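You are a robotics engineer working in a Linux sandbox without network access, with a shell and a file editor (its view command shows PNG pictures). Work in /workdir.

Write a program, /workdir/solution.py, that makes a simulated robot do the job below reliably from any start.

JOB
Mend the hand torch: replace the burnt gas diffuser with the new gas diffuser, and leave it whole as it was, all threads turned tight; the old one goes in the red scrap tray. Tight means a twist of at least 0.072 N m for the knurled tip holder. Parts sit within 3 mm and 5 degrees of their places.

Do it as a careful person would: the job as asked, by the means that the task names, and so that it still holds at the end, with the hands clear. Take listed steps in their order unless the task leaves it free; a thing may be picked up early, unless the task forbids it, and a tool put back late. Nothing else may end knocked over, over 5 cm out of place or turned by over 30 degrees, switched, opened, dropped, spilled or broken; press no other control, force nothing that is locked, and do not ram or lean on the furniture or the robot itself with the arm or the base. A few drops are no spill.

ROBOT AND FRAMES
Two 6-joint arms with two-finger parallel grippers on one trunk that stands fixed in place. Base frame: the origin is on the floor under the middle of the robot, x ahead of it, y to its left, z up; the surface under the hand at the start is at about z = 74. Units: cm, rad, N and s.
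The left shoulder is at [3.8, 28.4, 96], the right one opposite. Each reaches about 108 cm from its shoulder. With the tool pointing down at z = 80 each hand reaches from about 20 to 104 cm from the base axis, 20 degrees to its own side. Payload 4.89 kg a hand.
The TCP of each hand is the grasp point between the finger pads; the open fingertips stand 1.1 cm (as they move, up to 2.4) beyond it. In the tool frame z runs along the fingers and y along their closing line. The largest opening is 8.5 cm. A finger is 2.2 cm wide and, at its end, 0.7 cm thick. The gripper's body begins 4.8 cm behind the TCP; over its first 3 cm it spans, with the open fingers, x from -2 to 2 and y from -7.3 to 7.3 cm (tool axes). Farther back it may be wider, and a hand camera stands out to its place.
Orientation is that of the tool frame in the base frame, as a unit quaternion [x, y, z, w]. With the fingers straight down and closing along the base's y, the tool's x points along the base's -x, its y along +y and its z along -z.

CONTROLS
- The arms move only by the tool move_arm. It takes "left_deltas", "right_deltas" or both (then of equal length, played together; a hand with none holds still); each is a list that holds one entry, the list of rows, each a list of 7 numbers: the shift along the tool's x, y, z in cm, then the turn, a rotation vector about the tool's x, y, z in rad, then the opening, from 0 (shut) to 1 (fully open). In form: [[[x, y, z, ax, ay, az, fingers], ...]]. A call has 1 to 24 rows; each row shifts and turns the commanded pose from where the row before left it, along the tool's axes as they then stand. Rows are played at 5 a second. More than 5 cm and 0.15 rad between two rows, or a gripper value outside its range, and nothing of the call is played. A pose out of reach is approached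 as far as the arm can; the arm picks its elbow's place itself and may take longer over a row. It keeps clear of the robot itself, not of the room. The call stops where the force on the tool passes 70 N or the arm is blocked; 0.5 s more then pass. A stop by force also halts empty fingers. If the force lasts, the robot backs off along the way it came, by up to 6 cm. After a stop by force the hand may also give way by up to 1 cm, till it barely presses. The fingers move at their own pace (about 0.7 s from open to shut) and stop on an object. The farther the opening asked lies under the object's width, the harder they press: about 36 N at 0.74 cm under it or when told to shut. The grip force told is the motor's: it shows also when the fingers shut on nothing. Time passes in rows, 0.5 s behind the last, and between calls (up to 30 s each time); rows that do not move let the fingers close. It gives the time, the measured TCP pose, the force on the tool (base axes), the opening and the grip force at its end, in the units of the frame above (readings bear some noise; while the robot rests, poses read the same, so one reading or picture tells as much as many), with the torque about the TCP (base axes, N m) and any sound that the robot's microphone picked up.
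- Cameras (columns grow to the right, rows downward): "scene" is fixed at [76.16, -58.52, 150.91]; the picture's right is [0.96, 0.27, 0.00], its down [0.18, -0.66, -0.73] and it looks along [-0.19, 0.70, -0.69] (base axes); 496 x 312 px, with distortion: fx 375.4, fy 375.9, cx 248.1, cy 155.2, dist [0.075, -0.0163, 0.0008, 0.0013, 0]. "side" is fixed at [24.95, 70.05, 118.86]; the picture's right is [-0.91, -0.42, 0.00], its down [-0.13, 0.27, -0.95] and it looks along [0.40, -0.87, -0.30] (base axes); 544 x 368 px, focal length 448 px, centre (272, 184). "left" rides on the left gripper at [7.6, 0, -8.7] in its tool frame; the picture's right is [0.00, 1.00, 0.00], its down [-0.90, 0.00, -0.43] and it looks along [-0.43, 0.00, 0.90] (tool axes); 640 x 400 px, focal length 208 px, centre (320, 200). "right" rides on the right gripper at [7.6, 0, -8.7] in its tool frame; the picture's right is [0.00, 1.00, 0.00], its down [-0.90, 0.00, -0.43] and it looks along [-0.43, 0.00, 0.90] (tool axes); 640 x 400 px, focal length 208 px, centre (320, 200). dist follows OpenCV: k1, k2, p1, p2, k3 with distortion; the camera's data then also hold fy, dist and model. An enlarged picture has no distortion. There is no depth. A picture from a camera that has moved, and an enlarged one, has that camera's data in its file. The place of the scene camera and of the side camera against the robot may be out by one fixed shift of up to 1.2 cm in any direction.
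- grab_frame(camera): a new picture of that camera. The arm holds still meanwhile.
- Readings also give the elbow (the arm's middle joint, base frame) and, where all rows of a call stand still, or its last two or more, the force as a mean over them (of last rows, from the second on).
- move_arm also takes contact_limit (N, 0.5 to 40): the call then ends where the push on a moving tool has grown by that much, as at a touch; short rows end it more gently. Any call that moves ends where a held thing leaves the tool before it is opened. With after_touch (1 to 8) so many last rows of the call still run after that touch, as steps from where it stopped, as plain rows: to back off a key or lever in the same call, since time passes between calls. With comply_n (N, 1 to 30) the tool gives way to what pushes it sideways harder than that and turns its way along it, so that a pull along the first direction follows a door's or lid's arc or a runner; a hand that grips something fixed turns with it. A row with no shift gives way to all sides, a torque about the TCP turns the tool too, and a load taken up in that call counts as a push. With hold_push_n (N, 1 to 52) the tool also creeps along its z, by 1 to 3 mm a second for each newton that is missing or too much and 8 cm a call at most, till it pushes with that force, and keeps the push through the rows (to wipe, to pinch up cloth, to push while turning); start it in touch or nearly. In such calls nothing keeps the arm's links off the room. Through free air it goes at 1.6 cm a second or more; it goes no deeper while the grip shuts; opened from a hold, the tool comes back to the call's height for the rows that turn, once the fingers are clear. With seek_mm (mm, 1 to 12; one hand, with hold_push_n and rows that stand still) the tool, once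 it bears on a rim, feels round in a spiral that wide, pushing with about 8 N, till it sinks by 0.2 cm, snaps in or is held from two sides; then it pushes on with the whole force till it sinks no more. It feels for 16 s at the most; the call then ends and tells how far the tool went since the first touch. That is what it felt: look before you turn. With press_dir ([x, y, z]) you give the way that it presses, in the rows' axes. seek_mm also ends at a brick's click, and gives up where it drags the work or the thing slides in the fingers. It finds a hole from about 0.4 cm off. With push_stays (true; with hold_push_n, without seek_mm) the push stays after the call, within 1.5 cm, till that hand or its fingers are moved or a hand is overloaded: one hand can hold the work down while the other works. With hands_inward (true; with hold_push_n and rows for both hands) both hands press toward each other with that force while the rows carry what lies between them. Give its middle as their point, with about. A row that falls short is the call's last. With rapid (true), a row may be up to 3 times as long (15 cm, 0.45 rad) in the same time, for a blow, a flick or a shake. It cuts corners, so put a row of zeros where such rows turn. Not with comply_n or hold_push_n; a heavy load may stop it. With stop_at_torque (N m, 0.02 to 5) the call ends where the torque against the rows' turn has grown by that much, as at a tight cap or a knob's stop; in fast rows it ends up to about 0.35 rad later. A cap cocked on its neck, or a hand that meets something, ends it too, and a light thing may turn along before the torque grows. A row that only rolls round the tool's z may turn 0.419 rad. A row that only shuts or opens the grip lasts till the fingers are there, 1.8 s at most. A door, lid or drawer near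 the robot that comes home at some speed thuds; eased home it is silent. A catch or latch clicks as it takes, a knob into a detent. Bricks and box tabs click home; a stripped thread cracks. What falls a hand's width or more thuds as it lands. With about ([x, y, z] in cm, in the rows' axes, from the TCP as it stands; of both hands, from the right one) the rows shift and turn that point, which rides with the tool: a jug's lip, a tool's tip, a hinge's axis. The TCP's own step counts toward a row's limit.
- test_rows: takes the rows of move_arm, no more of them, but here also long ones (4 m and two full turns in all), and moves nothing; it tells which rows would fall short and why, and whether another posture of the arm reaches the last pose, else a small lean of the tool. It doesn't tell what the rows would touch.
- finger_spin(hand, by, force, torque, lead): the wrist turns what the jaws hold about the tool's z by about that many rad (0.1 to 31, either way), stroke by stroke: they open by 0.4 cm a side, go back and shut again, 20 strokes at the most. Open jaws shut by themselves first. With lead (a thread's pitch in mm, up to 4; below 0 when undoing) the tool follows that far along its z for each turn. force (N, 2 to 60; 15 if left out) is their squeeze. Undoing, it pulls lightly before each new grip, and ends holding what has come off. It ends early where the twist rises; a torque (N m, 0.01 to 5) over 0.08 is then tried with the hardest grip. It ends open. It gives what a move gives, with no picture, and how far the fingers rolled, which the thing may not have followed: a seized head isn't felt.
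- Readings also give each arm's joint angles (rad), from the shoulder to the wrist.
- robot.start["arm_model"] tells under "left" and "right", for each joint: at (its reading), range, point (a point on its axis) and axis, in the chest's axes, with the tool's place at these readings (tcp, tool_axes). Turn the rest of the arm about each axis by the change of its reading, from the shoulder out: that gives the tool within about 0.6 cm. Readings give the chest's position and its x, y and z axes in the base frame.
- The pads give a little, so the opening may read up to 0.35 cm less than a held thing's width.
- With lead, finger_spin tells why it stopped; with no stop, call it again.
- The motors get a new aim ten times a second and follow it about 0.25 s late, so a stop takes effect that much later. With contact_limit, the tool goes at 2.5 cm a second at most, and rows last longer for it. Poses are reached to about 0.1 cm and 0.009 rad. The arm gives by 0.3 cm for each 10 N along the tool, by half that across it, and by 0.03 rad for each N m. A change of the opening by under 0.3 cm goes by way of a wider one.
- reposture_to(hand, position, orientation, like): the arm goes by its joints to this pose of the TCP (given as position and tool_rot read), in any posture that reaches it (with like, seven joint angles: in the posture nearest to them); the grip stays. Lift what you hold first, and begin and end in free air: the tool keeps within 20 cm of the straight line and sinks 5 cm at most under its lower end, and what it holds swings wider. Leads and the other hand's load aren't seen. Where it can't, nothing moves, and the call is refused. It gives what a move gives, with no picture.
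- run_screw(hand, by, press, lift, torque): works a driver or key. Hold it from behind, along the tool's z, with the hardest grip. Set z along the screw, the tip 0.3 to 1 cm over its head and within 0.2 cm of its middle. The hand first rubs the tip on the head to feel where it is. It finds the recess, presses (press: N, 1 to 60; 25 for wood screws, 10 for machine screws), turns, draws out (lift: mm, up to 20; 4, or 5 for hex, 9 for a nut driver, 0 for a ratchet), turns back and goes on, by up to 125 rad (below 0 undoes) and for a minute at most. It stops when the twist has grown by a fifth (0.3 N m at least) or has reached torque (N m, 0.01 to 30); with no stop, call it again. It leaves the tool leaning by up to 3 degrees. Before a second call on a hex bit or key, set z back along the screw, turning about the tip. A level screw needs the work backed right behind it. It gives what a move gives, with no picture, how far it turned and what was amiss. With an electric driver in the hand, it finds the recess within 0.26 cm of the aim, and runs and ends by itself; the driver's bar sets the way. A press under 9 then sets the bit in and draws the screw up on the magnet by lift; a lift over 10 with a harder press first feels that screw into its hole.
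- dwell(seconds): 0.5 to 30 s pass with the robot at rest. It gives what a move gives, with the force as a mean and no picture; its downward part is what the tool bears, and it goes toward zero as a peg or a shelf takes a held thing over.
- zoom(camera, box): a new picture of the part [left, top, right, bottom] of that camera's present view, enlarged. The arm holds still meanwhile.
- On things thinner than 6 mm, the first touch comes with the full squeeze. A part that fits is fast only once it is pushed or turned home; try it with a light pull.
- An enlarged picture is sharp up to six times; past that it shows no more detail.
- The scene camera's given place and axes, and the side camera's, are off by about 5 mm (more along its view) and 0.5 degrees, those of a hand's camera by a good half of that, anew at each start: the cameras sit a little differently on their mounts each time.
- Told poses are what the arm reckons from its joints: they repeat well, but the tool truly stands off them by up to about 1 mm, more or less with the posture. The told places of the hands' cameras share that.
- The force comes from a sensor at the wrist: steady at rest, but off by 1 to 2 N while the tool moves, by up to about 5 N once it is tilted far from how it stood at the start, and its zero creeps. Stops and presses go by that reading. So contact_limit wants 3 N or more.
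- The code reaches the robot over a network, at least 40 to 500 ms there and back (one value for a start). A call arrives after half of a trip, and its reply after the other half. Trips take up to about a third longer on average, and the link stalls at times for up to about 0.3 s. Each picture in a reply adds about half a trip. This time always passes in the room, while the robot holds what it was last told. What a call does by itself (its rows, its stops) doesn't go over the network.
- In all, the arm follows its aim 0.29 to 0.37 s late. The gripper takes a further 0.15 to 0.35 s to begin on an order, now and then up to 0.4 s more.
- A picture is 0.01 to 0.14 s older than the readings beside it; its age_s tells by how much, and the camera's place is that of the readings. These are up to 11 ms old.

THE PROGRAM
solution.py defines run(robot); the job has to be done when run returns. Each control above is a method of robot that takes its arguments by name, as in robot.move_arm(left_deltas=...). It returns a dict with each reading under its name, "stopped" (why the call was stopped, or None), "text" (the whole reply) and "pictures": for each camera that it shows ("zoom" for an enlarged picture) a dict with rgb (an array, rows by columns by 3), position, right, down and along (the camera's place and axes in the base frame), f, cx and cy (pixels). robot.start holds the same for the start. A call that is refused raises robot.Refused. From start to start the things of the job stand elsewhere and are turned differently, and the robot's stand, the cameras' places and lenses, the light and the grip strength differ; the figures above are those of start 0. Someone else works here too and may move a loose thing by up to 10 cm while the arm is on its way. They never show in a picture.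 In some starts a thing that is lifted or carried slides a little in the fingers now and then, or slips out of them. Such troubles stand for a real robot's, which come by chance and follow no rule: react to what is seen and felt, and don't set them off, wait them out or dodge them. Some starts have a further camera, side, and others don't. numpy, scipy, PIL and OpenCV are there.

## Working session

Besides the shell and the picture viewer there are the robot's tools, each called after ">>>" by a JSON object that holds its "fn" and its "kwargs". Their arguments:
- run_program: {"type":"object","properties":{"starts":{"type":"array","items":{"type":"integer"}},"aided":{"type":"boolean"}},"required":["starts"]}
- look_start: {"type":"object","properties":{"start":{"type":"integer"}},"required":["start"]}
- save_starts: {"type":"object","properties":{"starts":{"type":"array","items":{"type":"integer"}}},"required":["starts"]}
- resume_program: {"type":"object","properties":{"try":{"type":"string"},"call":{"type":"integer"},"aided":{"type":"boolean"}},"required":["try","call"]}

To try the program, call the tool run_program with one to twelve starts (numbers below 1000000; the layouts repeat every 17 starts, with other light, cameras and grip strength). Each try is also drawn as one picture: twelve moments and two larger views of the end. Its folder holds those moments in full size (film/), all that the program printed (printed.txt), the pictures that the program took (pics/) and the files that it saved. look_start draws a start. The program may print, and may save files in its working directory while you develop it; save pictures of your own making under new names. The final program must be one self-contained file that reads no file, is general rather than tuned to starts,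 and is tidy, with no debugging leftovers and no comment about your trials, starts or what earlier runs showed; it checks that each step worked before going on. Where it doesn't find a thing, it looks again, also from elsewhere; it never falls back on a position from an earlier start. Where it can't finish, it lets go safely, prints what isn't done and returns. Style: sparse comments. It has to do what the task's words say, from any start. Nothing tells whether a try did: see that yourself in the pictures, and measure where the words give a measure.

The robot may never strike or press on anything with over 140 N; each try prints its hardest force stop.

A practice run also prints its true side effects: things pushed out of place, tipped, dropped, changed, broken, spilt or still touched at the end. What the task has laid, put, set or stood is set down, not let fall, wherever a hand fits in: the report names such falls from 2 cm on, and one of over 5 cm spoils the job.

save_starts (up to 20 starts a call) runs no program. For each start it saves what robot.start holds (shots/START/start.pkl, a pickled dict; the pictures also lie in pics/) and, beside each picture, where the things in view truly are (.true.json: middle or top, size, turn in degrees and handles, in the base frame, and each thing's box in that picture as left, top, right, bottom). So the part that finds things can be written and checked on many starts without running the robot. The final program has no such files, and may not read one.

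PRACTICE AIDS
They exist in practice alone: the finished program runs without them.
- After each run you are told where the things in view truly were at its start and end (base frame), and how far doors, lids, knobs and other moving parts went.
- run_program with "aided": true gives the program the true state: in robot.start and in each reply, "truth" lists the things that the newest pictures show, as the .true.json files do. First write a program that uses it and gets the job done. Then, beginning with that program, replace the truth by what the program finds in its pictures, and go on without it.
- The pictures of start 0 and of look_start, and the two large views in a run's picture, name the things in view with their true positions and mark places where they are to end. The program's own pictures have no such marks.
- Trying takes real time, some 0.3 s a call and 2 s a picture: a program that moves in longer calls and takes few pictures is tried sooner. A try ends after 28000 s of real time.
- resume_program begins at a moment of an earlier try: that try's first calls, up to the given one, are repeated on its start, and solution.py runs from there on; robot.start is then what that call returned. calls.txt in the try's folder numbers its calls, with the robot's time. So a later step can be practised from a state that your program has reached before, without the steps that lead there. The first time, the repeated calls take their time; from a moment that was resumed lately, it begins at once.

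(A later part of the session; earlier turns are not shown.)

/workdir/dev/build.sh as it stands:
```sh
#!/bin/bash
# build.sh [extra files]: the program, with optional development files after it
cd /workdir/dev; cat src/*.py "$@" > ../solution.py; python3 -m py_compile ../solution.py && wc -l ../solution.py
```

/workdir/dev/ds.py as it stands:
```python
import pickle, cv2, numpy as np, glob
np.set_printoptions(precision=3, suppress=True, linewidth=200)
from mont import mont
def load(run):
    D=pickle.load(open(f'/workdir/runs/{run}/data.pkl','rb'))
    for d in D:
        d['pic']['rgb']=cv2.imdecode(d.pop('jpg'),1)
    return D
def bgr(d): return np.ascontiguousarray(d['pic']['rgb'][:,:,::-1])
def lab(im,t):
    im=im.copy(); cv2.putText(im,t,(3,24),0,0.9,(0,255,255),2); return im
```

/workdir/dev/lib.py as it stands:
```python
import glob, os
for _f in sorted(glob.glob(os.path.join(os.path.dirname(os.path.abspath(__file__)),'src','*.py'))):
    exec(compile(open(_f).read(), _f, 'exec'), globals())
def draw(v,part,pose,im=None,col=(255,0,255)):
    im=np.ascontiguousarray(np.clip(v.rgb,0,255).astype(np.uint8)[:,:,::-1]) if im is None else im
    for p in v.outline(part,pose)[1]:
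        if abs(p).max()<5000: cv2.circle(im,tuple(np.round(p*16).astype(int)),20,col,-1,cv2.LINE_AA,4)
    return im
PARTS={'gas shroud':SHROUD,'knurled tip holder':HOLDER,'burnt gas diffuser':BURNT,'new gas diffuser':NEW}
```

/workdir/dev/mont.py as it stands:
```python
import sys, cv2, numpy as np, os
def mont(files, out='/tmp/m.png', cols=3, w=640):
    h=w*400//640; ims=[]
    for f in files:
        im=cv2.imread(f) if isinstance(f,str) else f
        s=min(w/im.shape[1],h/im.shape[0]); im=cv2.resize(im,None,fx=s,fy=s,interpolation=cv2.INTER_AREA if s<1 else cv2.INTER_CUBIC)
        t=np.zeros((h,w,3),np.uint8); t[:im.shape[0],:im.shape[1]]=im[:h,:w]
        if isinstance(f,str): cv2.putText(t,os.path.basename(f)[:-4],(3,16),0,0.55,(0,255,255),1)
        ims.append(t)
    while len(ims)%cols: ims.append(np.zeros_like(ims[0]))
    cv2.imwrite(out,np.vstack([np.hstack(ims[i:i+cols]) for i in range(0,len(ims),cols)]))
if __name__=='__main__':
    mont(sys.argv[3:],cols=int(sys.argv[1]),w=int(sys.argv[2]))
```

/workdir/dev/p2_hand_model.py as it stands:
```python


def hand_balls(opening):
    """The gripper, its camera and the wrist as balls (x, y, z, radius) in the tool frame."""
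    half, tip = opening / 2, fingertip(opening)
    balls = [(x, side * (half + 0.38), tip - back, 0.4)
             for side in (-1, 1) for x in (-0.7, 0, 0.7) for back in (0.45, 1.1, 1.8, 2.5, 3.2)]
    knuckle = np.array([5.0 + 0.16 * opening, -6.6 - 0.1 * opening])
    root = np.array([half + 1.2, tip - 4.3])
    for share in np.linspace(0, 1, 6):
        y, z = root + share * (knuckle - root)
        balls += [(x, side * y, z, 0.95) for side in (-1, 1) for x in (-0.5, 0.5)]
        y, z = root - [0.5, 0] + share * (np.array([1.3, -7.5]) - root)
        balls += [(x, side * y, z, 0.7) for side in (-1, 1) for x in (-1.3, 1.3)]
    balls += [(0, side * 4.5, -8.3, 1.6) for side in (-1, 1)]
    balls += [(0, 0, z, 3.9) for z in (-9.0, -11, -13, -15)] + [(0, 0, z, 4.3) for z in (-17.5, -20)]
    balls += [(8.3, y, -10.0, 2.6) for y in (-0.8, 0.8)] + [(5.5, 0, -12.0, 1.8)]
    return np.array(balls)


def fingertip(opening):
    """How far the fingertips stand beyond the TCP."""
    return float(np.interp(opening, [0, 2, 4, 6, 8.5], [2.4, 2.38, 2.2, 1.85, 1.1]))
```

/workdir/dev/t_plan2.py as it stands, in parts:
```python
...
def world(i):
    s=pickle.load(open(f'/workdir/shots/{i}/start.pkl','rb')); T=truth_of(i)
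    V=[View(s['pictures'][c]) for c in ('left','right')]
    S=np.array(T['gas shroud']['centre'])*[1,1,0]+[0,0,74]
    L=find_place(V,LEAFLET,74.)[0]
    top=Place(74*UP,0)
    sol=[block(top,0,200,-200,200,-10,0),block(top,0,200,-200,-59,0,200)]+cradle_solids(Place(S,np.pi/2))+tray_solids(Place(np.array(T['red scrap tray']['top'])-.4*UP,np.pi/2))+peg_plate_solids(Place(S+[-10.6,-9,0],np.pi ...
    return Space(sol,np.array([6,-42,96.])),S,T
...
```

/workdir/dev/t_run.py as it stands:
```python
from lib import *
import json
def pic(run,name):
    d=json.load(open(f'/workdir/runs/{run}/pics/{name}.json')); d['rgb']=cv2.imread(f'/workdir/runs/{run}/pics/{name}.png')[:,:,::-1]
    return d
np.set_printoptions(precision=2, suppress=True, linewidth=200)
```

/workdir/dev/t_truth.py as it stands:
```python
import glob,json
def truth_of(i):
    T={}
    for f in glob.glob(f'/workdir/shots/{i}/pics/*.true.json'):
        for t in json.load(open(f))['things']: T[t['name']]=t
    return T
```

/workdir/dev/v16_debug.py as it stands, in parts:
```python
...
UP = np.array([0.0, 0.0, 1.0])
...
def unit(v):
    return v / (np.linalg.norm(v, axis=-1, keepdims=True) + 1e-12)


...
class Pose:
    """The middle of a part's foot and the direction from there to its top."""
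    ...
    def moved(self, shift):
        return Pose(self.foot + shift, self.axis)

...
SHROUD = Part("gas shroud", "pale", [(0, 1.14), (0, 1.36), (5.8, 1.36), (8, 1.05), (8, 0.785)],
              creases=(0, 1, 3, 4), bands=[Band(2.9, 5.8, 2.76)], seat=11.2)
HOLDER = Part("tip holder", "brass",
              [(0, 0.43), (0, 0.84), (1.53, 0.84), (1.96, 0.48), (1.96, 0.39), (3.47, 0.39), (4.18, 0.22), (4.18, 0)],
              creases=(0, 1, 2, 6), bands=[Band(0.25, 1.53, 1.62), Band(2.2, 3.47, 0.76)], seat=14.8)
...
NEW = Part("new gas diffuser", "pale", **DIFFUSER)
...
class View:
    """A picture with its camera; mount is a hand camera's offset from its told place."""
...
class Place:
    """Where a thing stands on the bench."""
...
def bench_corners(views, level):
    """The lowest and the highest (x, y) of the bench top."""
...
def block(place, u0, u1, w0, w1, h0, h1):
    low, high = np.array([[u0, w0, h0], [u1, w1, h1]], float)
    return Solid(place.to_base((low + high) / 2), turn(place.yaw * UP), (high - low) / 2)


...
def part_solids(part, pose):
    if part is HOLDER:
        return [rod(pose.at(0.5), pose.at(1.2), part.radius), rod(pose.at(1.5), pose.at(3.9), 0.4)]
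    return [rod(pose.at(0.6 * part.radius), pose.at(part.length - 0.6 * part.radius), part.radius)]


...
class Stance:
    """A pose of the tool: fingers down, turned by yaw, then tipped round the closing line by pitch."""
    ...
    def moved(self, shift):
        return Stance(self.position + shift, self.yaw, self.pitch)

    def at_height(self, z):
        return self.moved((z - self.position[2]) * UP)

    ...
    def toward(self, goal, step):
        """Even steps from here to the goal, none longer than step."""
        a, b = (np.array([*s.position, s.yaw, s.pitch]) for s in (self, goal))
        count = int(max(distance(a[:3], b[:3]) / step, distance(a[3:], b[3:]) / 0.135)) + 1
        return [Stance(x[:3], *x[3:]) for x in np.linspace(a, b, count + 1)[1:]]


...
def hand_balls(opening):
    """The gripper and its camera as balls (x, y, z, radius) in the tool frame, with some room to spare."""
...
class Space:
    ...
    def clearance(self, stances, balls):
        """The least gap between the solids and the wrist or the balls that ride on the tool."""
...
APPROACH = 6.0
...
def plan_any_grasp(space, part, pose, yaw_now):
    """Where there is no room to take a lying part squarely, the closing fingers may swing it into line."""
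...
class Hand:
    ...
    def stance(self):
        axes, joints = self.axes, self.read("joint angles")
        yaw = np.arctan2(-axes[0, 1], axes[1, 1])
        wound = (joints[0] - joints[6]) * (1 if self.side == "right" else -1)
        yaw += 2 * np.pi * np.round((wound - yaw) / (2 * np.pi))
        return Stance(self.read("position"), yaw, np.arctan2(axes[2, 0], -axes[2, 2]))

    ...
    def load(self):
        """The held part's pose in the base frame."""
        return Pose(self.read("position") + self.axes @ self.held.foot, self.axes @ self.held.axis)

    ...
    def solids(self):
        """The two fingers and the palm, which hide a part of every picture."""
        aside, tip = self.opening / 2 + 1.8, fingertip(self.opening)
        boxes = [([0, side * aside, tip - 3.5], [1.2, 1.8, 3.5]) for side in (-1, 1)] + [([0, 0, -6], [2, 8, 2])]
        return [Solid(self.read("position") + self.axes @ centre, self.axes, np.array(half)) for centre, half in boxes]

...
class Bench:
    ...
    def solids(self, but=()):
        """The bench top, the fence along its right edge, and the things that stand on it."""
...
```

```bash
cd /workdir/runs; awk '/DROP 6 /,/RESULT 6 /' 017_start7/printed.txt | grep -v " look " | cut -c1-200 | head -24; echo; awk '/DROP 7 /,0' 017_start12/printed.txt | grep -v " look " | cut -c1-240 | head -40
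```

```text
[1020 #509] DROP 6 tip holder from [-0.66 -1.24 25.66]
[1034 #521]  grip tip holder False 0.8 1.0 at [75.42 -0.04 91.85] -0.0 0.01 held 
[1039 #526]   identify tip holder [76.75 -3.5  74.63] 0.39 [76.72 -3.32 76.73] [ 0.   -0.02  1.  ]
[1043 #529]   identify tip holder [76.75 -3.25 74.63] 0.59 [77.11 -4.38 75.46] [ 0.31 -0.95 -0.12]
[1047 #531]   identify tip holder [77.11 -4.38 74.03] 0.59 [77.26 -4.07 74.86] [ 0.22 -0.97 -0.04]
[1049 #533]  triangulate tip holder 0.73 [77.12 -4.23 75.23] [ 0.38 -0.79 -0.49] truth (array([77.2, -4.2, 75.2]), 120)
[1049 #533] located tip holder [77.12 -4.23 75.23] [ 0.38 -0.79 -0.49]
[1061 #539]  grip tip holder False 3.4 2.2 at [76.85 -4.36 77.41] 0.46 -0.62 held 
Trouble: the fingers missed the tip holder.
[1081 #551]  grip tip holder False 0.77 0.8 at [75.39 -0.08 91.88] 0.01 -0.01 held 
[1087 #555]   identify tip holder [77.12 -4.23 74.03] 0.58 [77.58 -4.36 74.83] [ 0.22 -0.97 -0.14]
[1090 #557]  triangulate tip holder 0.48 [77.54 -4.34 74.68] [ 0.3  -0.95 -0.11] truth (array([77.5, -4.5, 75.2]), 120)
[1092 #560]   identify tip holder [77.25 -4.   74.63] 0.36 [76.95 -3.53 76.72] [0.01 0.02 1.  ]
[1096 #563]   identify tip holder [77.   -3.5  74.63] 0.56 [77.38 -4.75 75.47] [ 0.31 -0.95 -0.09]
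[1100 #565]   identify tip holder [77.38 -4.75 74.03] 0.59 [77.49 -4.41 74.85] [ 0.3  -0.95 -0.13]
[1103 #567]  triangulate tip holder 0.48 [77.53 -4.34 74.7 ] [ 0.3  -0.95 -0.12] truth (array([77.5, -4.5, 75.2]), 120)
[1123 #577]   identify tip holder [77.4  -2.07 74.63] 0.57 [77.39 -4.44 75.28] [ 0.28 -0.93 -0.23]
[1127 #579]  triangulate tip holder 0.44 [77.39 -4.43 75.11] [ 0.36 -0.88 -0.31] truth (array([77.5, -4.5, 75.2]), 120)
[1130 #581]   identify tip holder [73.4  -2.05 74.63] 0.23 [75.82 -4.1  75.36] [-0.93 -0.24 -0.28]
[1138 #584]   identify tip holder [77.41  1.43 74.63] 0.31 [76.28  3.78 76.72] [0.02 0.01 1.  ]
[1142 #586]   identify tip holder [73.41  1.45 74.63] 0.29 [74.97  3.41 75.49] [ 0.42 -0.91  0.02]
[1146 #588]   identify tip holder [77.43  4.93 74.63] 0.0 [74.65  5.58 76.73] [0.   0.01 1.  ]
[1149 #590]   identify tip holder [73.43  4.95 74.63] 0.0 [75.63  7.11 75.46] [-0.54  0.84 -0.04]
[1151 #592]   identify tip holder [77.44  8.43 74.63] 0.0 [77.33  5.85 75.46] [-0.99  0.    0.12]

[1715 #822] DROP 7 gas shroud from [ 0.14 -0.   29.34]
[1731 #831]  grip gas shroud True 2.65 31.6 at [75.49 -0.01 90.44] -0.0 0.0 held [-0.   -0.01  5.23]
[1731 #831] ON TORCH
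RESULT 7 gas shroud ok 18 s
[1733 #833]  lower at [ 80.   -16.    74.01] 0.0
[1739 #835]  held gas shroud 0.25 prior 0.2 truth (array([ 77.7, -16.1,  84.4]), 44) seen [ 79.82 -16.07  82.79] shift [ 0.08 -0.02 -0.  ] axis [ 0.  0. -1.] was [ 0.  0. -1.]
Trouble: the gas shroud did not come to rest where it should.
[1750 #840]  lower at [ 80.   -26.    74.01] 0.0
[1754 #842]  held gas shroud 0.18 prior 0.17 truth (array([ 77.8, -26.1,  84.4]), 44) seen [ 80.02 -25.99  82.87] shift [-0.03 -0.04  0.  ] axis [ 0.  0. -1.] was [ 0.  0. -1.]
Trouble: the gas shroud did not come to rest where it should.
[1766 #847]  lower at [ 78.   -20.    74.01] 0.0
[1770 #849]  held gas shroud 0.19 prior 0.16 truth (array([ 75.8, -20.1,  84.4]), 44) seen [ 78.16 -20.02  82.87] shift [-0.1  -0.01 -0.  ] axis [ 0.  0. -1.] was [ 0.  0. -1.]
Trouble: the gas shroud did not come to rest where it should.
[1782 #855]  lower at [ 74.   -28.    74.01] 0.0
[1786 #857]  held gas shroud 0.22 prior 0.18 truth (array([ 71.6, -28.1,  84.5]), 44) seen [ 73.76 -28.01  82.88] shift [ 0.13 -0.02 -0.  ] axis [ 0.  0. -1.] was [ 0.  0. -1.]
Trouble: the gas shroud did not come to rest where it should.
[1796 #861] STEP <lambda>
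[1796 #862]  lower at [ 66.   -30.    74.01] 0.0
[1801 #864]  held gas shroud 0.36 prior 0.14 truth (array([ 63.7, -30.1,  84.4]), 44) seen [ 66.31 -29.9   84.44] shift [-0.35  0.13 -1.58] axis [ 0.43 -0.04 -0.9 ] was [ 0.  0. -1.]
Trouble: the gas shroud did not come to rest where it should.
[1812 #869]  lower at [ 64.   -24.    74.01] 0.0
[1815 #871]  held gas shroud 0.16 prior 0.16 truth (array([ 61.7, -24.1,  84.4]), 44) seen [ 63.91 -24.03  82.82] shift [ 0.06 -0.02  0.  ] axis [ 0.  0. -1.] was [ 0.  0. -1.]
Trouble: the gas shroud did not come to rest where it should.
[1828 #877]  lower at [ 56.   -18.    74.01] 0.0
[1832 #879]  held gas shroud 0.17 prior 0.13 truth (array([ 53.8, -18.1,  84.4]), 44) seen [ 55.99 -18.11  82.81] shift [ 0.02 -0.04 -0.  ] axis [ 0.  0. -1.] was [ 0.  0. -1.]
Trouble: the gas shroud did not come to rest where it should.
[1843 #884]  lower at [ 56.   -10.    74.01] 0.0
[1846 #886]  held gas shroud 0.17 prior 0.14 truth (array([ 53.7, -10. ,  84.4]), 44) seen [55.91 -9.97 82.81] shift [ 0.06 -0.03 -0.  ] axis [ 0.  0. -1.] was [ 0.  0. -1.]
Trouble: the gas shroud did not come to rest where it should.
[1857 #891]  lower at [56.   -2.   74.01] 0.0
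[1861 #893]  held gas shroud 0.33 prior 0.16 truth (array([53.7, -2. , 84.3]), 44) seen [55.98 -1.76 83.26] shift [-0.08  0.19 -0.52] axis [ 0.  0. -1.] was [ 0.  0. -1.]
Trouble: the gas shroud did not come to rest where it should.
[1872 #898]  lower at [ 56.   -12.    74.01] 0.0
[1875 #900]  held gas shroud 0.17 prior 0.15 truth (array([ 53.6, -12.1,  84.4]), 44) seen [ 55.81 -12.01  82.8 ] shift [ 0.07 -0.02 -0.  ] axis [ 0.  0. -1.] was [ 0.  0. -1.]
Trouble: the gas shroud did not come to rest where it should.
[1886 #905]  lower at [56.   -4.   74.01] 0.0
[1889 #907]  held gas shroud 0.2 prior 0.16 truth (array([53.7, -4. , 84.4]), 44) seen [55.87 -4.01 82.8 ] shift [ 0.06 -0.03  0.  ] axis [ 0.  0. -1.] was [ 0.  0. -1.]
Trouble: the gas shroud did not come to rest where it should.
[1900 #912]  lower at [ 56.   -14.    74.01] 0.0
[1903 #914]  held gas shroud 0.38 prior 0.16 truth (array([ 53.7, -14. ,  84.4]), 44) seen [ 56.33 -13.87  84.42] shift [-0.36  0.15 -1.61] axis [ 0.41 -0.04 -0.91] was [ 0.  0. -1.]
```

```bash
cd /workdir/runs; awk '1;/DROP 1 /{exit}' 017_start0/printed.txt | grep "release\|mount" | cut -c1-200; sed -n 224,236p 017_start0/calls.txt; ls 017_start0/pics | sed -n 10,24p; echo; sed -n 315,340p 017_start12/printed.txt | cut -c1-200; grep "release" 017_start12/printed.txt | cut -c1-150| tail -12
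```

```text
[39 #24] mount 8 [65.43 -0.09 93.26] [-0.04  0.04  0.46] [ 0.72 -2.32  1.25] 0.017
[90 #47]  release ('gas shroud', array([ 70.06, -19.98,  74.01]), array([-0., -0.,  1.])) F [-0.3 -0.2  0.4]
[255 #69]  release ('tip holder', array([ 73.98, -10.05,  74.04]), array([0.01, 0.01, 1.  ])) F [-0.2  0.2  0.9]
[348 #121]  release ('burnt gas diffuser', array([53.56, 12.94, 75.38]), array([ 0.  , -1.  ,  0.03])) F [ 0.1 -0.4  1.1]
[454 #176]  release ('tip holder', array([ 64.  , -16.04,  74.11]), array([0.01, 0.  , 1.  ])) F [-0.8  0.7  1.4]
[482 #193]  release ('tip holder', array([ 57.99, -29.98,  74.09]), array([ 0.  , -0.01,  1.  ])) F [-0.6  0.   0.7]
224 530.0 s zoom
225 533.3 s move_arm
226 533.5 s zoom
227 536.0 s move_arm
228 536.2 s zoom
229 538.1 s move_arm
230 541.5 s move_arm
231 542.8 s move_arm
232 547.0 s move_arm
233 548.2 s move_arm
234 549.4 s move_arm
235 550.6 s move_arm
236 551.7 s move_arm
004_right.png
006_right.json
006_right.png
009_right.json
009_right.png
011_zoom.json
011_zoom.png
013_zoom.json
013_zoom.png
016_zoom.json
016_zoom.png
018_zoom.json
018_zoom.png
021_zoom.json
021_zoom.png

[1497 #715]  held gas shroud 0.79 prior 0.31 truth (array([ 78.1, -22. ,  82.8]), 0) seen [ 78.18 -22.01  82.76] shift [-0.17 -0.07  0.11] axis [ 0.  0. -1.] was [ 0.    0.01 -1.  ]
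[1504 #717]      move_arm {'contact_limit': 5.0} p [ 77.99 -22.02  79.1 ] F [0.8 0.6 0.9] M [-0.13  0.14  0.  ] o 2.72 stopped in row 7 (right hand): touch [] {}
[1504 #717]  release ('gas shroud', array([ 78.04, -22.02,  73.91]), array([-0.,  0.,  1.])) F [0.8 0.6 0.9]
[1508 #721]   identify new gas diffuser [ 84.05 -12.05  74.01] 0.88 [ 84.   -12.11  75.02] [-0. -0.  1.]
[1512 #723]  triangulate new gas diffuser 0.89 [ 84.03 -12.08  74.92] [-0. -0.  1.] truth (array([ 84. , -12.1,  75. ]), 0)
[1512 #723] located new gas diffuser [ 84.03 -12.08  74.92] [0. 0. 1.]
[1525 #731]  grip new gas diffuser True 1.81 28.3 at [ 84.06 -12.08  76.66] 0.0 0.01 held [ 0.01 -0.    2.74]
[1532 #734]      move_arm {} p [75.1  -1.37 98.78] F [ 0.5  0.1 -0.6] M [-0.05  0.1  -0.02] o 3.64  ['heard: thud'] {}
[1532 #734] DROP 6 new gas diffuser from [-0.37 -1.36 24.77]
[1546 #743]  grip new gas diffuser False 1.12 0.0 at [75.48  0.01 89.53] -0.01 -0.0 held 
[1551 #747]   look {'cradle': (75.5, -0.0, 90), 'tray': (63.6, 12.0, 270), 'peg plate': (65.0, -9.0, 90), 'leaflet': (92.2, -9.4, -1)}
[1551 #748]   identify new gas diffuser [ 73.75 -41.75  74.01] 0.84 [ 73.69 -41.44  75.04] [ 0.   -0.01  1.  ]
[1556 #750]   identify new gas diffuser [ 73.69 -41.44  74.01] 0.94 [ 73.68 -41.54  74.99] [ 0.   -0.01  1.  ]
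[1560 #752]  triangulate new gas diffuser 0.81 [ 73.68 -41.56  75.02] [ 0. -0.  1.] truth (array([ 73.7, -41.6,  75. ]), 180)
[1560 #752] located new gas diffuser [ 73.68 -41.56  75.02] [-0. -0. -1.]
[1574 #759]  grip new gas diffuser True 1.92 32.9 at [ 72.55 -40.34  76.45] 2.36 0.95 held [0.62 0.   1.6 ]
[1576 #761]   look {'cradle': (75.5, -0.0, 90), 'tray': (63.6, 12.0, 270), 'peg plate': (65.0, -9.0, 90), 'leaflet': (92.2, -9.4, -1)}
[1576 #761]  lower at [ 64.   -28.    74.01] 0.0
Trouble: there is no free way for the hand.
[1595 #763]   look {'cradle': (75.5, -0.0, 90), 'tray': (63.6, 12.0, 270), 'peg plate': (65.0, -9.0, 90), 'leaflet': (92.2, -9.4, -1)}
[1595 #763]  lower at [ 64.   -28.    74.01] 0.0
[1617 #766]  held new gas diffuser 0.86 prior 0.43 truth (array([ 64.1, -28.1,  77.7]), 90) seen [ 64.07 -28.09  77.68] shift [-0.1  -0.08  0.  ] axis [-0.81 -0.    0.58] was [-0.81 -0.    0.58]
[1622 #768]      move_arm {'contact_limit': 5.0} p [ 62.52 -28.    76.62] F [ 3.  -0.7  1.6] M [0.06 0.4  0.04] o 1.92 stopped in row 7 (right hand): touch [] {}
[1622 #768]  release ('new gas diffuser', array([ 63.02, -28.  ,  75.01]), array([ 1.  , -0.01, -0.  ])) F [ 3.  -0.7  1.6]
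[1627 #772]   identify new gas diffuser [ 64.02 -28.01  74.01] 0.95 [ 63.96 -28.17  74.96] [-1.    0.02  0.  ]
[1629 #774]  triangulate new gas diffuser 0.94 [ 63.97 -28.18  74.94] [-1.    0.03  0.01] truth (array([ 64. , -28.2,  74.9]), 90)
[608 #253]  release ('new gas diffuser', array([ 65.97, -29.92,  73.99]), array([ 0.01, -0.01,  1.  ])) F [0.5 0.8 1.3]
[702 #306]  release ('gas shroud', array([ 81.99, -27.99,  75.26]), array([-1.  ,  0.  ,  0.01])) F [0.8 0.6 1.3]
[763 #342]  release ('gas shroud', array([ 77.95, -28.12,  74.  ]), array([0.  , 0.01, 1.  ])) F [-0.6 -0.4  0.2]
[799 #362]  release ('gas shroud', array([ 78.04, -28.03,  73.97]), array([-0., -0.,  1.])) F [0.5 0.4 0.6]
[1346 #631]  release ('new gas diffuser', array([ 84.05, -12.05,  73.9 ]), array([0., 0., 1.])) F [0.5 0.6 1. ]
[1432 #679]  release ('gas shroud', array([ 82.01, -21.99,  75.31]), array([-1.  ,  0.01, -0.01])) F [ 0.6 -0.2  0.3]
[1468 #697]  release ('gas shroud', array([ 78.02, -22.03,  74.06]), array([-0.,  0.,  1.])) F [ 3.4 -1.9  1.6]
[1504 #717]  release ('gas shroud', array([ 78.04, -22.02,  73.91]), array([-0.,  0.,  1.])) F [0.8 0.6 0.9]
[1622 #768]  release ('new gas diffuser', array([ 63.02, -28.  ,  75.01]), array([ 1.  , -0.01, -0.  ])) F [ 3.  -0.7  1.6]
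[1656 #787]  release ('new gas diffuser', array([ 55.99, -29.94,  74.01]), array([-0.01, -0.  ,  1.  ])) F [ 3.4 -0.5  1.7]
[1685 #805]  release ('new gas diffuser', array([ 56.04, -26.02,  73.94]), array([0., 0., 1.])) F [-0.3  0.7  0.6]
[1980 #948]  release ('gas shroud', array([56.09, -0.08, 72.26]), array([-0.01,  0.01,  1.  ])) F [ 0.7 -0.5  1.7]
```

```bash
cd /workdir/dev; cat > t_route.py <<'E'
from t_plan2 import *
from t_run import pic
def bench_of(run):
    import glob,os
    names=sorted(os.path.basename(f)[:-4] for f in glob.glob(f'/workdir/runs/{run}/pics/*_right.png'))[1:4]
    V=[View(pic(run,n)) for n in names]; return bench_corners(V,74.)
for run,i in (('017_start0',0),('017_start12',12)):
    c=bench_of(run); print(c)
    sp,S,T=world(i); top=Place(74*UP,0); sp.solids[1]=block(top,0,200,-200,c[0,1]+1,0,200)
    if i==0:
        sp.solids+=part_solids(SHROUD,Pose(np.array([70.06,-19.98,74]),UP))+part_solids(HOLDER,Pose(np.array([58,-30,74]),UP))
        ax=unit(np.array([-1,.03,0.])); m=np.array([74.76,-33.54,74.98]); pose=Pose(m-ax,ax)
        for yn in (0,.8,-.8,1.6):
            g=plan_any_grasp(sp,NEW,pose,yn); print(g.stance,g.retreat,g.opening,g.stands)
        goal=g.stance.moved(APPROACH*g.retreat); balls=hand_balls(g.opening); start=Stance(np.array([72,-30,88.]),0.8)
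    else:
        start=Stance(np.array([72.55,-40.34,82.45]),2.36,.95); goal=Stance(np.array([62.5,-28,79.3]),0,-.62); balls=hand_balls(1.95)
    for z in (0,6,15,28):
        a,b=start.at_height(88+z),goal.at_height(88+z)
        print(z,[round(sp.clearance([s],balls),1) for s in [a]+a.toward(b,4)][::2], sp.clearance([b]+b.toward(goal,1.5),balls))
E
python3 t_route.py
```

```text
[[ 32. -56.]
 [105.  64.]]
Stance(position=array([ 73.4 , -33.5 ,  76.75]), yaw=np.float64(-0.02999100485687789), pitch=-0.62) [0. 0. 1.] 3.55 True
Stance(position=array([ 73.4 , -33.5 ,  76.75]), yaw=np.float64(-0.02999100485687789), pitch=-0.62) [0. 0. 1.] 3.55 True
Stance(position=array([ 73.4 , -33.5 ,  76.75]), yaw=np.float64(-0.02999100485687789), pitch=-0.62) [0. 0. 1.] 3.55 True
Stance(position=array([ 73.4 , -33.5 ,  76.75]), yaw=np.float64(-0.02999100485687789), pitch=-0.62) [0. 0. 1.] 3.55 True
0 [4.5, 2.1, 0.8, 0.8, 2.0] 1.963224500512979
6 [4.5, 2.1, 0.8, 0.8, 2.0] 1.963224500512979
15 [4.5, 2.1, 0.8, 0.8, 2.0] 1.963224500512979
28 [4.5, 2.1, 0.8, 0.8, 2.0] 1.963224500512979
[[ 43. -56.]
 [115.  64.]]
0 [7.5, 9.2, 9.5, 8.5, 6.8, 4.6, 2.7, 1.5, 1.3, 2.3, 4.6] 2.873490831859736
6 [7.5, 9.2, 9.5, 8.5, 6.8, 4.6, 2.7, 1.5, 1.3, 2.3, 4.6] 2.873490831859736
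15 [7.5, 9.2, 9.5, 8.5, 6.8, 4.6, 2.7, 1.5, 1.3, 2.3, 4.6] 2.873490831859736
28 [7.5, 9.2, 9.5, 8.5, 6.8, 4.6, 2.7, 1.5, 1.3, 2.3, 4.6] 2.873490831859736
```

```bash
cd /workdir; python3 dev/mont.py 2 800 runs/017_start1/pics/000_scene.png runs/017_start1/pics/000_right.png runs/017_start0/pics/000_side.png $(ls runs/017_start1/film/* | tail -1); ls runs/017_start1/film
```

```text
00_0s.png
01_39s.png
02_92s.png
03_253s.png
04_355s.png
05_490s.png
06_747s.png
07_1028s.png
08_1271s.png
09_1487s.png
10_1829s.png
11_2072s.png
```

View /tmp/m.png

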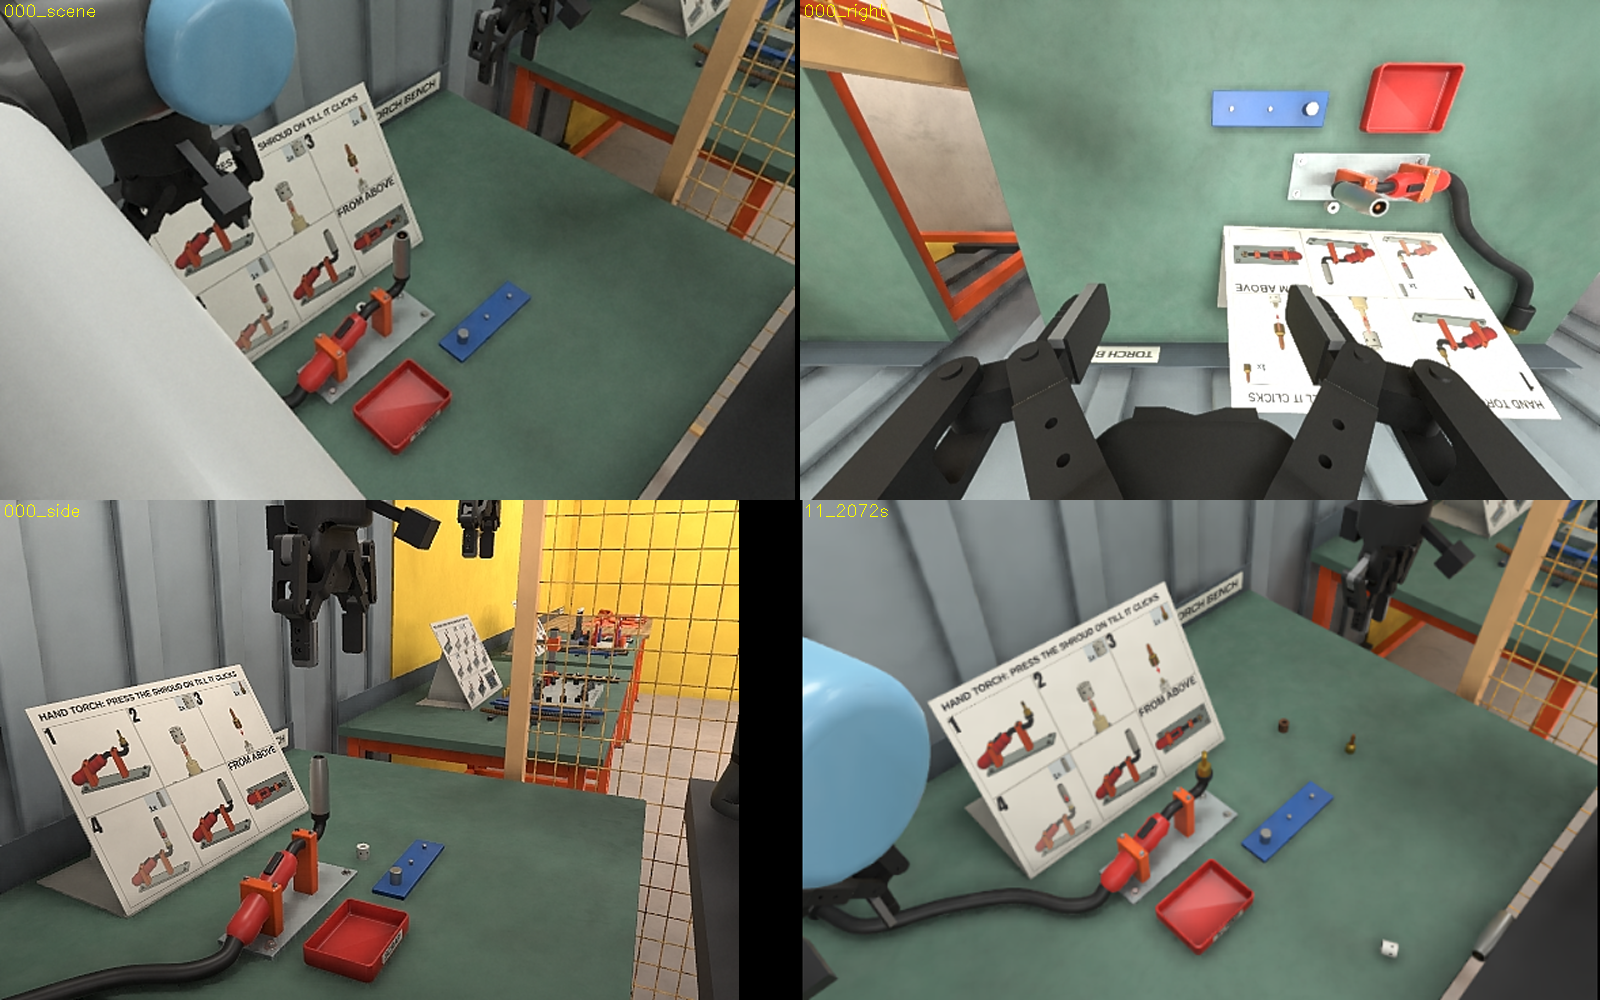

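```bash
cd /workdir/dev; cp -r src src_v16; ./build.sh; cat ed.py; tail -5 ../solution.py; nproc
```

```text
1540 ../solution.py
def sub(f, a, b, n=1):
    p='/workdir/dev/src/'+f; s=open(p).read(); assert s.count(a)>=1, (f,a)
    assert n!=1 or s.count(a)==1, (f,a,s.count(a))
    open(p,'w').write(s.replace(a,b))
            steps.pop(0)
        print("The torch is mended.")
    except GiveUp as reason:
        print(f"Stopped, as {reason}. Not done: {'; '.join(name for name, _ in steps)}.")
    job.leave()
2
```

```bash
cd /workdir/runs; awk '/DROP 3 /,/RESULT 3 /' 017_start12/printed.txt | grep -v " look " | cut -c1-200 | head -16; echo; awk '/DROP 3 /,/RESULT 3 /' 017_start1/printed.txt | cut -c1-200 | head -24; echo; grep -h "^\[.*DROP\|located" 017_start*/printed.txt | grep -A1 DROP | grep located | awk '{print $4,$5,$6,$7,$8,$9,$10,$11,$12}' | cut -c1-80 | head -60
```

```text
[829 #376] DROP 3 tip holder from [ 1.16 -1.13 25.48]
[847 #388]  grip tip holder False 0.84 1.3 at [75.42  0.03 91.79] 0.0 0.0 held 
[852 #393]   identify tip holder [90.75  1.75 74.01] 0.68 [91.65  0.96 74.78] [ 0.17 -0.98 -0.04]
[858 #395]   identify tip holder [91.65  0.96 74.01] 0.75 [91.7   0.92 74.9 ] [ 0.14 -0.99 -0.02]
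[886 #407]   identify tip holder [77.46 -2.01 74.61] 0.0 [78.6  -2.03 75.45] [0.05 0.97 0.22]
[888 #409]   identify tip holder [73.46 -2.   74.61] 0.0 [73.66 -3.28 75.31] [ 0.99  0.01 -0.1 ]
[891 #411]   identify tip holder [77.48  1.49 74.61] 0.17 [76.52  4.07 76.69] [-0.01 -0.    1.  ]
[896 #413]   identify tip holder [73.48  1.5  74.61] 0.29 [75.05  3.5  75.47] [ 0.36 -0.93  0.02]
[904 #416]   identify tip holder [77.49  4.99 74.61] 0.0 [76.16  3.27 75.33] [-0.19 -0.97 -0.14]
[908 #418]   identify tip holder [73.49  5.   74.61] 0.18 [75.5   2.98 75.46] [-0.81  0.57 -0.16]
[918 #421]   identify tip holder [77.5   8.49 74.61] 0.0 [77.41  5.88 75.45] [-1.    0.01  0.01]
[923 #423]   identify tip holder [73.5   8.5  74.61] 0.0 [76.16  8.01 75.45] [-0.18  0.98  0.02]
[927 #425]   identify tip holder [77.52 11.99 74.61] 0.0 [77.59 14.4  76.7 ] [-0.02  0.    1.  ]
[930 #427]   identify tip holder [73.52 12.   74.61] 0.0 [73.4  13.42 75.43] [ 0.98 -0.01  0.21]
Trouble: the tip holder was not found.
[953 #438]  grip tip holder False 0.84 0.3 at [75.43  0.   91.88] -0.0 0.0 held 

[1072 #444] DROP 3 new gas diffuser from [-0.52  0.01 24.65]
[1089 #454]  grip new gas diffuser False 1.11 0.1 at [60.44 -4.99 89.54] -0.0 0.0 held 
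[1095 #458]   look {'cradle': (60.5, -5.0, 90), 'tray': (48.8, 6.8, 90), 'peg plate': (50.0, -14.0, 90), 'leaflet': (70.6, 0.4, -1)}
[1095 #459]   identify new gas diffuser [ 64.75 -31.    73.98] 0.0 [ 64.03 -29.94  74.99] [-0.01  0.01  1.  ]
[1100 #461]   look {'cradle': (60.5, -5.0, 90), 'tray': (48.8, 6.8, 90), 'peg plate': (50.0, -14.0, 90), 'leaflet': (70.6, 0.4, -1)}
[1104 #463]   look {'cradle': (60.5, -5.0, 90), 'tray': (48.8, 6.8, 90), 'peg plate': (50.0, -14.0, 90), 'leaflet': (70.6, 0.4, -1)}
[1109 #465]   look {'cradle': (60.5, -5.0, 90), 'tray': (48.8, 6.8, 90), 'peg plate': (50.0, -14.0, 90), 'leaflet': (70.6, 0.4, -1)}
[1109 #466]   identify new gas diffuser [ 64.5  -31.5   73.98] 0.0 [ 63.95 -29.95  75.  ] [-0.01  0.02  1.  ]
[1116 #468]   look {'cradle': (60.5, -5.0, 90), 'tray': (48.8, 6.8, 90), 'peg plate': (50.0, -14.0, 90), 'leaflet': (70.6, 0.4, -1)}
[1116 #469]   identify new gas diffuser [ 65.25 -29.75  73.98] 0.0 [ 64.   -29.97  74.99] [-0.02  0.    1.  ]
[1121 #471]   look {'cradle': (60.5, -5.0, 90), 'tray': (48.8, 6.8, 90), 'peg plate': (50.0, -14.0, 90), 'leaflet': (70.6, 0.4, -1)}
[1121 #472]   identify new gas diffuser [ 65.   -31.25  73.98] 0.0 [ 63.98 -30.02  74.99] [-0.01  0.02  1.  ]
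[1129 #474]   identify new gas diffuser [62.51 -6.94 74.58] 0.53 [63.13 -8.15 75.56] [ 0.01 -0.98 -0.21]
[1132 #476]  triangulate new gas diffuser 0.41 [63.52 -7.88 74.36] [ 0.   -0.97 -0.23] truth (array([26.3, -6.1, 74.9]), 90)
[1134 #478]   identify new gas diffuser [58.51 -6.98 74.58] 0.51 [57.58 -8.1  75.55] [0.02 0.97 0.22]
[1138 #480]  triangulate new gas diffuser 0.42 [57.46 -7.86 74.46] [0.02 0.97 0.24] truth (array([26.3, -6.1, 74.9]), 90)
[1142 #482]   identify new gas diffuser [62.48 -3.44 74.58] 0.25 [63.63 -2.92 75.56] [-0.99  0.15  0.08]
[1146 #484]   identify new gas diffuser [58.48 -3.48 74.58] 0.31 [57.39 -2.12 75.56] [-0.99  0.08 -0.09]
[1151 #486]   identify new gas diffuser [62.45  0.06 74.58] 0.0 [61.21 -0.44 75.57] [ 0.95 -0.02 -0.32]
[1156 #488]   identify new gas diffuser [58.45  0.02 74.58] 0.0 [59.75 -0.49 75.56] [ 0.01  0.97 -0.25]
[1160 #490]   identify new gas diffuser [62.42  3.56 74.58] 0.25 [63.7   1.56 75.56] [-1.   -0.02  0.06]
[1164 #492]   identify new gas diffuser [58.42  3.52 74.58] 0.35 [57.32  1.39 75.56] [ 0.98 -0.    0.21]
[1167 #494]  triangulate new gas diffuser 0.23 [57.41  1.85 75.11] [-0.94  0.01 -0.35] truth (array([26.3, -6.1, 74.9]), 90)
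[1172 #496]   identify new gas diffuser [62.39  7.06 74.58] 0.36 [63.74  8.09 75.58] [ 0.99  0.01 -0.1 ]

tip holder [64.55 -2.1 77.04] [0. 0. 1.] 
new gas diffuser [ 74.76 -33.54 74.93] [-1. 0.03
tip holder [79.24 -3.52 74.86] [-0.97 -0.23 0.01] 
gas shroud [ 65.75 -17.16 78.05] [0. 0. 1.]
tip holder [63.97 -6.65 76.15] [0. 0. 1.] 
gas shroud [ 70.32 -22.74 75.4 ] [-0.24 0.97
tip holder [64.86 -3.54 76.94] [0. 0. 1.] 
gas shroud [64.24 -2.54 76.13] [0.09 1. 0. ]
tip holder [ 64.86 -17.16 74.7 ] [-0.23 -0.96
tip holder [ 54.74 -11.07 76.07] [0. 0. 1.]
gas shroud [ 62.09 -17.9 77.91] [0. 0. 1.]
new gas diffuser [68.23 -5.84 74.9 ] [0. 0.
tip holder [42.07 -9.97 76.09] [0. 0. 1.] 
tip holder [ 63.15 -12.85 76.03] [0. 0. 1.]
tip holder [61.76 -7.94 76.95] [0. 0. 1.] 
tip holder [ 55.7 -12.62 76.06] [0. 0. 1.]
tip holder [ 62.15 -11.26 76.02] [0. 0. 1.]
tip holder [61.41 -8.08 76.84] [0. 0. 1.] 
tip holder [ 69.09 -27.83 74.76] [-0.26 -0.95 -0.18]
new gas diffuser [60.35 -7.31 74.99] [-0.34 0.94 0.
gas shroud [ 66.61 -12.08 78.09] [0. 0. 1.]
tip holder [60.61 -6.86 74.82] [ 0.21 -0.98 0.01]
new gas diffuser [ 38.83 -15.24 75.03] [-0. -0.
gas shroud [ 70.39 -10.89 75.68] [-0.08 -0.99 -0.09]
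tip holder [66.13 -7.87 77. ] [0. 0. 1.]
new gas diffuser [ 53.54 -17.38 75.83] [ 0.84
tip holder [ 56.69 -33.25 74.88] [ 0.53 0.85
tip holder [ 86.78 -10.05 74.72] [-0.61 0.77 -0.18]
new gas diffuser [ 85.07 -10. 74.92] [ 0.05
gas shroud [ 63.05 -27.1 75.28] [ 0.11 -0.99
new gas diffuser [ 66.14 -33.8 74.91] [0. 0.
new gas diffuser [78.38 -7.68 74.89] [0. 0. 1.]
gas shroud [83.53 -5.16 75.41] [ 0.8 -0.6 0.03]
new gas diffuser [ 73.68 -41.56 75.02] [-0. -0.
new gas diffuser [57.52 -6.1 74.94] [0. 0. 1.]
tip holder [62.48 -5.35 76.07] [0. 0. 1.] 
gas shroud [ 61.97 -15.87 77.95] [0. 0. 1.]
gas shroud [62.98 -9.38 75.33] [-0.12 -0.99 -0.02] 
tip holder [ 62.23 -10.53 74.8 ] [ 0.11
new gas diffuser [59.91 -3.02 75.78] [0. 0. 1.]
gas shroud [ 56.34 -37.15 75.27] [ 0.22 -0.98
tip holder [61.59 -1.19 76.91] [0. 0. 1.] 
new gas diffuser [ 49.04 -13.18 75.73] [0. 0.
gas shroud [ 30.86 -31.06 75.33] [-0.59 -0.81 -0.01]
tip holder [78.82 -7.17 76.15] [0. 0. 1.] 
new gas diffuser [81.56 11.44 75.1 ] [0. 0.
tip holder [71.35 -5.44 76.09] [0. 0. 1.] 
gas shroud [ 73.5 -11.48 75.35] [-0.4 -0.92 0.01]
tip holder [64.36 32.62 74.86] [-0.72 -0.7 0.03] 
gas shroud [ 72.44 -23.17 75.42] [0.39 0.92 0.
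tip holder [77.12 -4.23 75.23] [ 0.38 -0.79 -0.49]
gas shroud [75.3 0.09 76.15] [ 0.98 0.22 -0.01]
```

```bash
cd /workdir/runs; sed -n 534,541p 017_start7/calls.txt; for r in 017_start0 017_start7 017_start10 017_start12 017_start1; do echo $r; grep "mount\|DROP" $r/printed.txt | cut -c1-120; grep " look " $r/printed.txt | tail -1 | cut -c1-200; done; cd ../dev; cat t_hand.py | head -40; python3 - <<'E'
import pickle, numpy as np
s=pickle.load(open('/workdir/shots/0/start.pkl','rb'))
np.set_printoptions(precision=2,suppress=True)
for k,v in s['arm_model']['right'].items(): print(k,np.array(v))
print(s.keys())
E
```

```text
534 1051.4 s move_arm
535 1055.6 s move_arm
536 1056.6 s move_arm
537 1056.7 s zoom
538 1060.0 s move_arm
539 1061.3 s move_arm
540 1062.6 s move_arm
541 1065.8 s move_arm
017_start0
[39 #24] mount 8 [65.43 -0.09 93.26] [-0.04  0.04  0.46] [ 0.72 -2.32  1.25] 0.017
[384 #144] DROP 0 tip holder from [-0.51 -1.34 25.56]
[509 #210] DROP 1 new gas diffuser from [ 1.55 -6.87 24.67]
[667 #299] DROP 2 tip holder from [-0.96 -1.01 25.41]
[776 #359] DROP 3 gas shroud from [ -6.7  -12.2   26.01]
[894 #427] DROP 4 tip holder from [-1.59 -6.88 25.75]
[975 #476] DROP 5 gas shroud from [ 0.05 -0.07 29.64]
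[1094 #543] DROP 6 tip holder from [-0.51 -3.48 25.41]
[1204 #605] DROP 7 gas shroud from [-0.8  -6.89 29.5 ]
[1523 #769] DROP 8 tip holder from [ 1.92 -2.84 25.59]
[1629 #837]   look {'cradle': (65.4, -0.1, 90), 'tray': (53.6, 11.9, 90), 'peg plate': (54.8, -9.2, 89), 'leaflet': (82.2, -1.6, -4)}
017_start7
[32 #20] mount 6 [75.41 -0.06 93.23] [-0.31 -0.32  0.35] [-1.83 -1.45  5.82] 0.005
[315 #114] DROP 0 tip holder from [ 3.11 -6.34 25.65]
[394 #166] DROP 1 new gas diffuser from [-2.96 -1.87 24.61]
[617 #256] DROP 2 tip holder from [-4.29 -5.48 25.63]
[693 #306] DROP 3 gas shroud from [ 3.44 -5.87 29.51]
[804 #376] DROP 4 tip holder from [-3.06 -1.83 25.55]
[911 #444] DROP 5 gas shroud from [-1.61 -3.21 29.45]
[1020 #509] DROP 6 tip holder from [-0.66 -1.24 25.66]
[1373 #718] DROP 7 gas shroud from [ 0.64 -1.19 29.55]
[1544 #823]   look {'cradle': (75.4, -0.1, 90), 'tray': (63.6, 12.0, 90), 'peg plate': (64.8, -9.2, 90), 'leaflet': (82.6, -1.7, -1)}
017_start10
[37 #24] mount 8 [65.55 -5.05 93.32] [0.14 0.24 0.29] [-1.91  2.02 -2.46] 0.007
[337 #118] DROP 0 tip holder from [-0.93 -1.15 25.49]
[504 #221] DROP 1 new gas diffuser from [ 2.04 -2.74 24.69]
[651 #308] DROP 2 gas shroud from [ 0.98 -7.02 29.52]
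[724 #350] DROP 3 tip holder from [-0.14 -1.31 25.46]
[977 #492] DROP 4 new gas diffuser from [ 0.19 -1.39 24.66]
[1114 #577] DROP 5 gas shroud from [-0.1  -0.02 29.39]
[1330 #704] DROP 6 tip holder from [ 0.73 -3.5  25.62]
[1450 #771] DROP 7 new gas diffuser from [ 0.15 -1.45 24.48]
[1604 #868] DROP 8 tip holder from [  0.71 -13.97  25.67]
[1678 #915]   look {'cradle': (65.6, -5.0, 90), 'tray': (53.8, 7.0, 270), 'peg plate': (55.0, -14.0, 90), 'leaflet': (71.6, -13.4, -2)}
017_start12
[37 #20] mount 6 [75.47 -0.01 93.21] [0.19 0.08 0.24] [-0.71 -0.38  0.36] 0.009
[335 #109] DROP 0 tip holder from [-1.96 -2.86 25.54]
[524 #207] DROP 1 new gas diffuser from [ 0.54 -1.31 24.71]
[638 #270] DROP 2 gas shroud from [-0.09 -0.02 29.55]
[829 #376] DROP 3 tip holder from [ 1.16 -1.13 25.48]
[1286 #599] DROP 4 new gas diffuser from [ 2.43 -6.42 24.63]
[1372 #646] DROP 5 gas shroud from [ 0.03  0.1  29.41]
[1532 #734] DROP 6 new gas diffuser from [-0.37 -1.36 24.77]
[1715 #822] DROP 7 gas shroud from [ 0.14 -0.   29.34]
[1961 #941]   look {'cradle': (75.5, -0.0, 90), 'tray': (63.6, 12.0, 270), 'peg plate': (65.0, -9.0, 90), 'leaflet': (92.2, -9.4, -1)}
017_start1
[45 #24] mount 8 [60.49 -4.96 93.18] [ 0.11  0.32 -0.27] [ 1.49 -0.2  -2.91] 0.007
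[308 #86] DROP 0 tip holder from [-4.77 -4.99 25.56]
[406 #132] DROP 1 new gas diffuser from [-2.56 -2.01 24.56]
[470 #164] DROP 2 gas shroud from [ 1.3  -3.34 29.59]
[1072 #444] DROP 3 new gas diffuser from [-0.52  0.01 24.65]
[1564 #688] DROP 4 tip holder from [ 2.33 -6.68 25.58]
[1647 #733] DROP 5 tip holder from [ 1.33 -3.13 25.52]
[1788 #802] DROP 6 tip holder from [-3.61 -5.97 25.55]
[1871 #846] DROP 7 tip holder from [ 1.78 -6.71 25.65]
[1953 #888] DROP 8 tip holder from [ 1.07 -3.31 25.57]
[2054 #940]   look {'cradle': (60.5, -5.0, 90), 'tray': (48.8, 6.8, 90), 'peg plate': (50.0, -14.0, 90), 'leaflet': (70.6, 0.4, -1)}
from t_rest import *
exec(open('p2_hand_model.py').read())
ims=[]
for pic,p,R,o in pickle.load(open('../runs/012_start0/hand.pkl','rb')):
    v=View(pic); im=np.ascontiguousarray((255*(v.rgb/255)**.5).astype(np.uint8)[:,:,::-1]); im=cv2.resize(im,None,fx=2,fy=2)
    for b in hand_balls(o):
        q=p+R@b[:3]; cv2.circle(im,tuple((v.project(q)*2).round().astype(int)),int(2*b[3]*v.px_per_cm(q)),(255,0,255),1,cv2.LINE_AA)
    ims.append(im[:,220:860])
cv2.imwrite('/tmp/m.png',np.hstack(ims))
at [ 0.11 -0.05  0.    1.45  1.41  1.57  0.11]
range [[-2.97  2.97]
 [-1.66  1.95]
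 [ 0.    0.  ]
 [ 0.03  2.86]
 [-1.15  4.76]
 [-2.97  2.97]
 [-3.05  3.05]]
point [[  6.   -42.     0.  ]
 [  4.45 -28.29   0.  ]
 [  4.45 -28.29   0.  ]
 [  3.93 -41.53  42.45]
 [ 42.35 -37.18  48.86]
 [ 40.93 -24.56  48.86]
 [ 50.87 -23.44  38.86]]
axis [[ 0.    0.    1.  ]
 [-0.11  0.99  0.  ]
 [ 0.    0.    0.  ]
 [-0.11  0.99  0.  ]
 [ 0.11 -0.99  0.  ]
 [-0.99 -0.11 -0.  ]
 [ 0.   -0.   -1.  ]]
slides [False False False False False False False]
tcp [ 50.87 -23.45  24.66]
tool_axes [[-1.  0. -0.]
 [ 0.  1. -0.]
 [ 0. -0. -1.]]
dict_keys(['stopped', 'text', 'time_s', 'left_position', 'left_tool_rot', 'left_ft_force', 'left_moment', 'left_opening', 'left_grasp_force', 'left_joint angles', 'left_elbow', 'right_position', 'right_tool_rot', 'right_ft_force', 'right_moment', 'right_opening', 'right_grasp_force', 'right_joint angles', 'right_elbow', 'chest position', 'chest axes', 'pictures', 'arm_model'])
```

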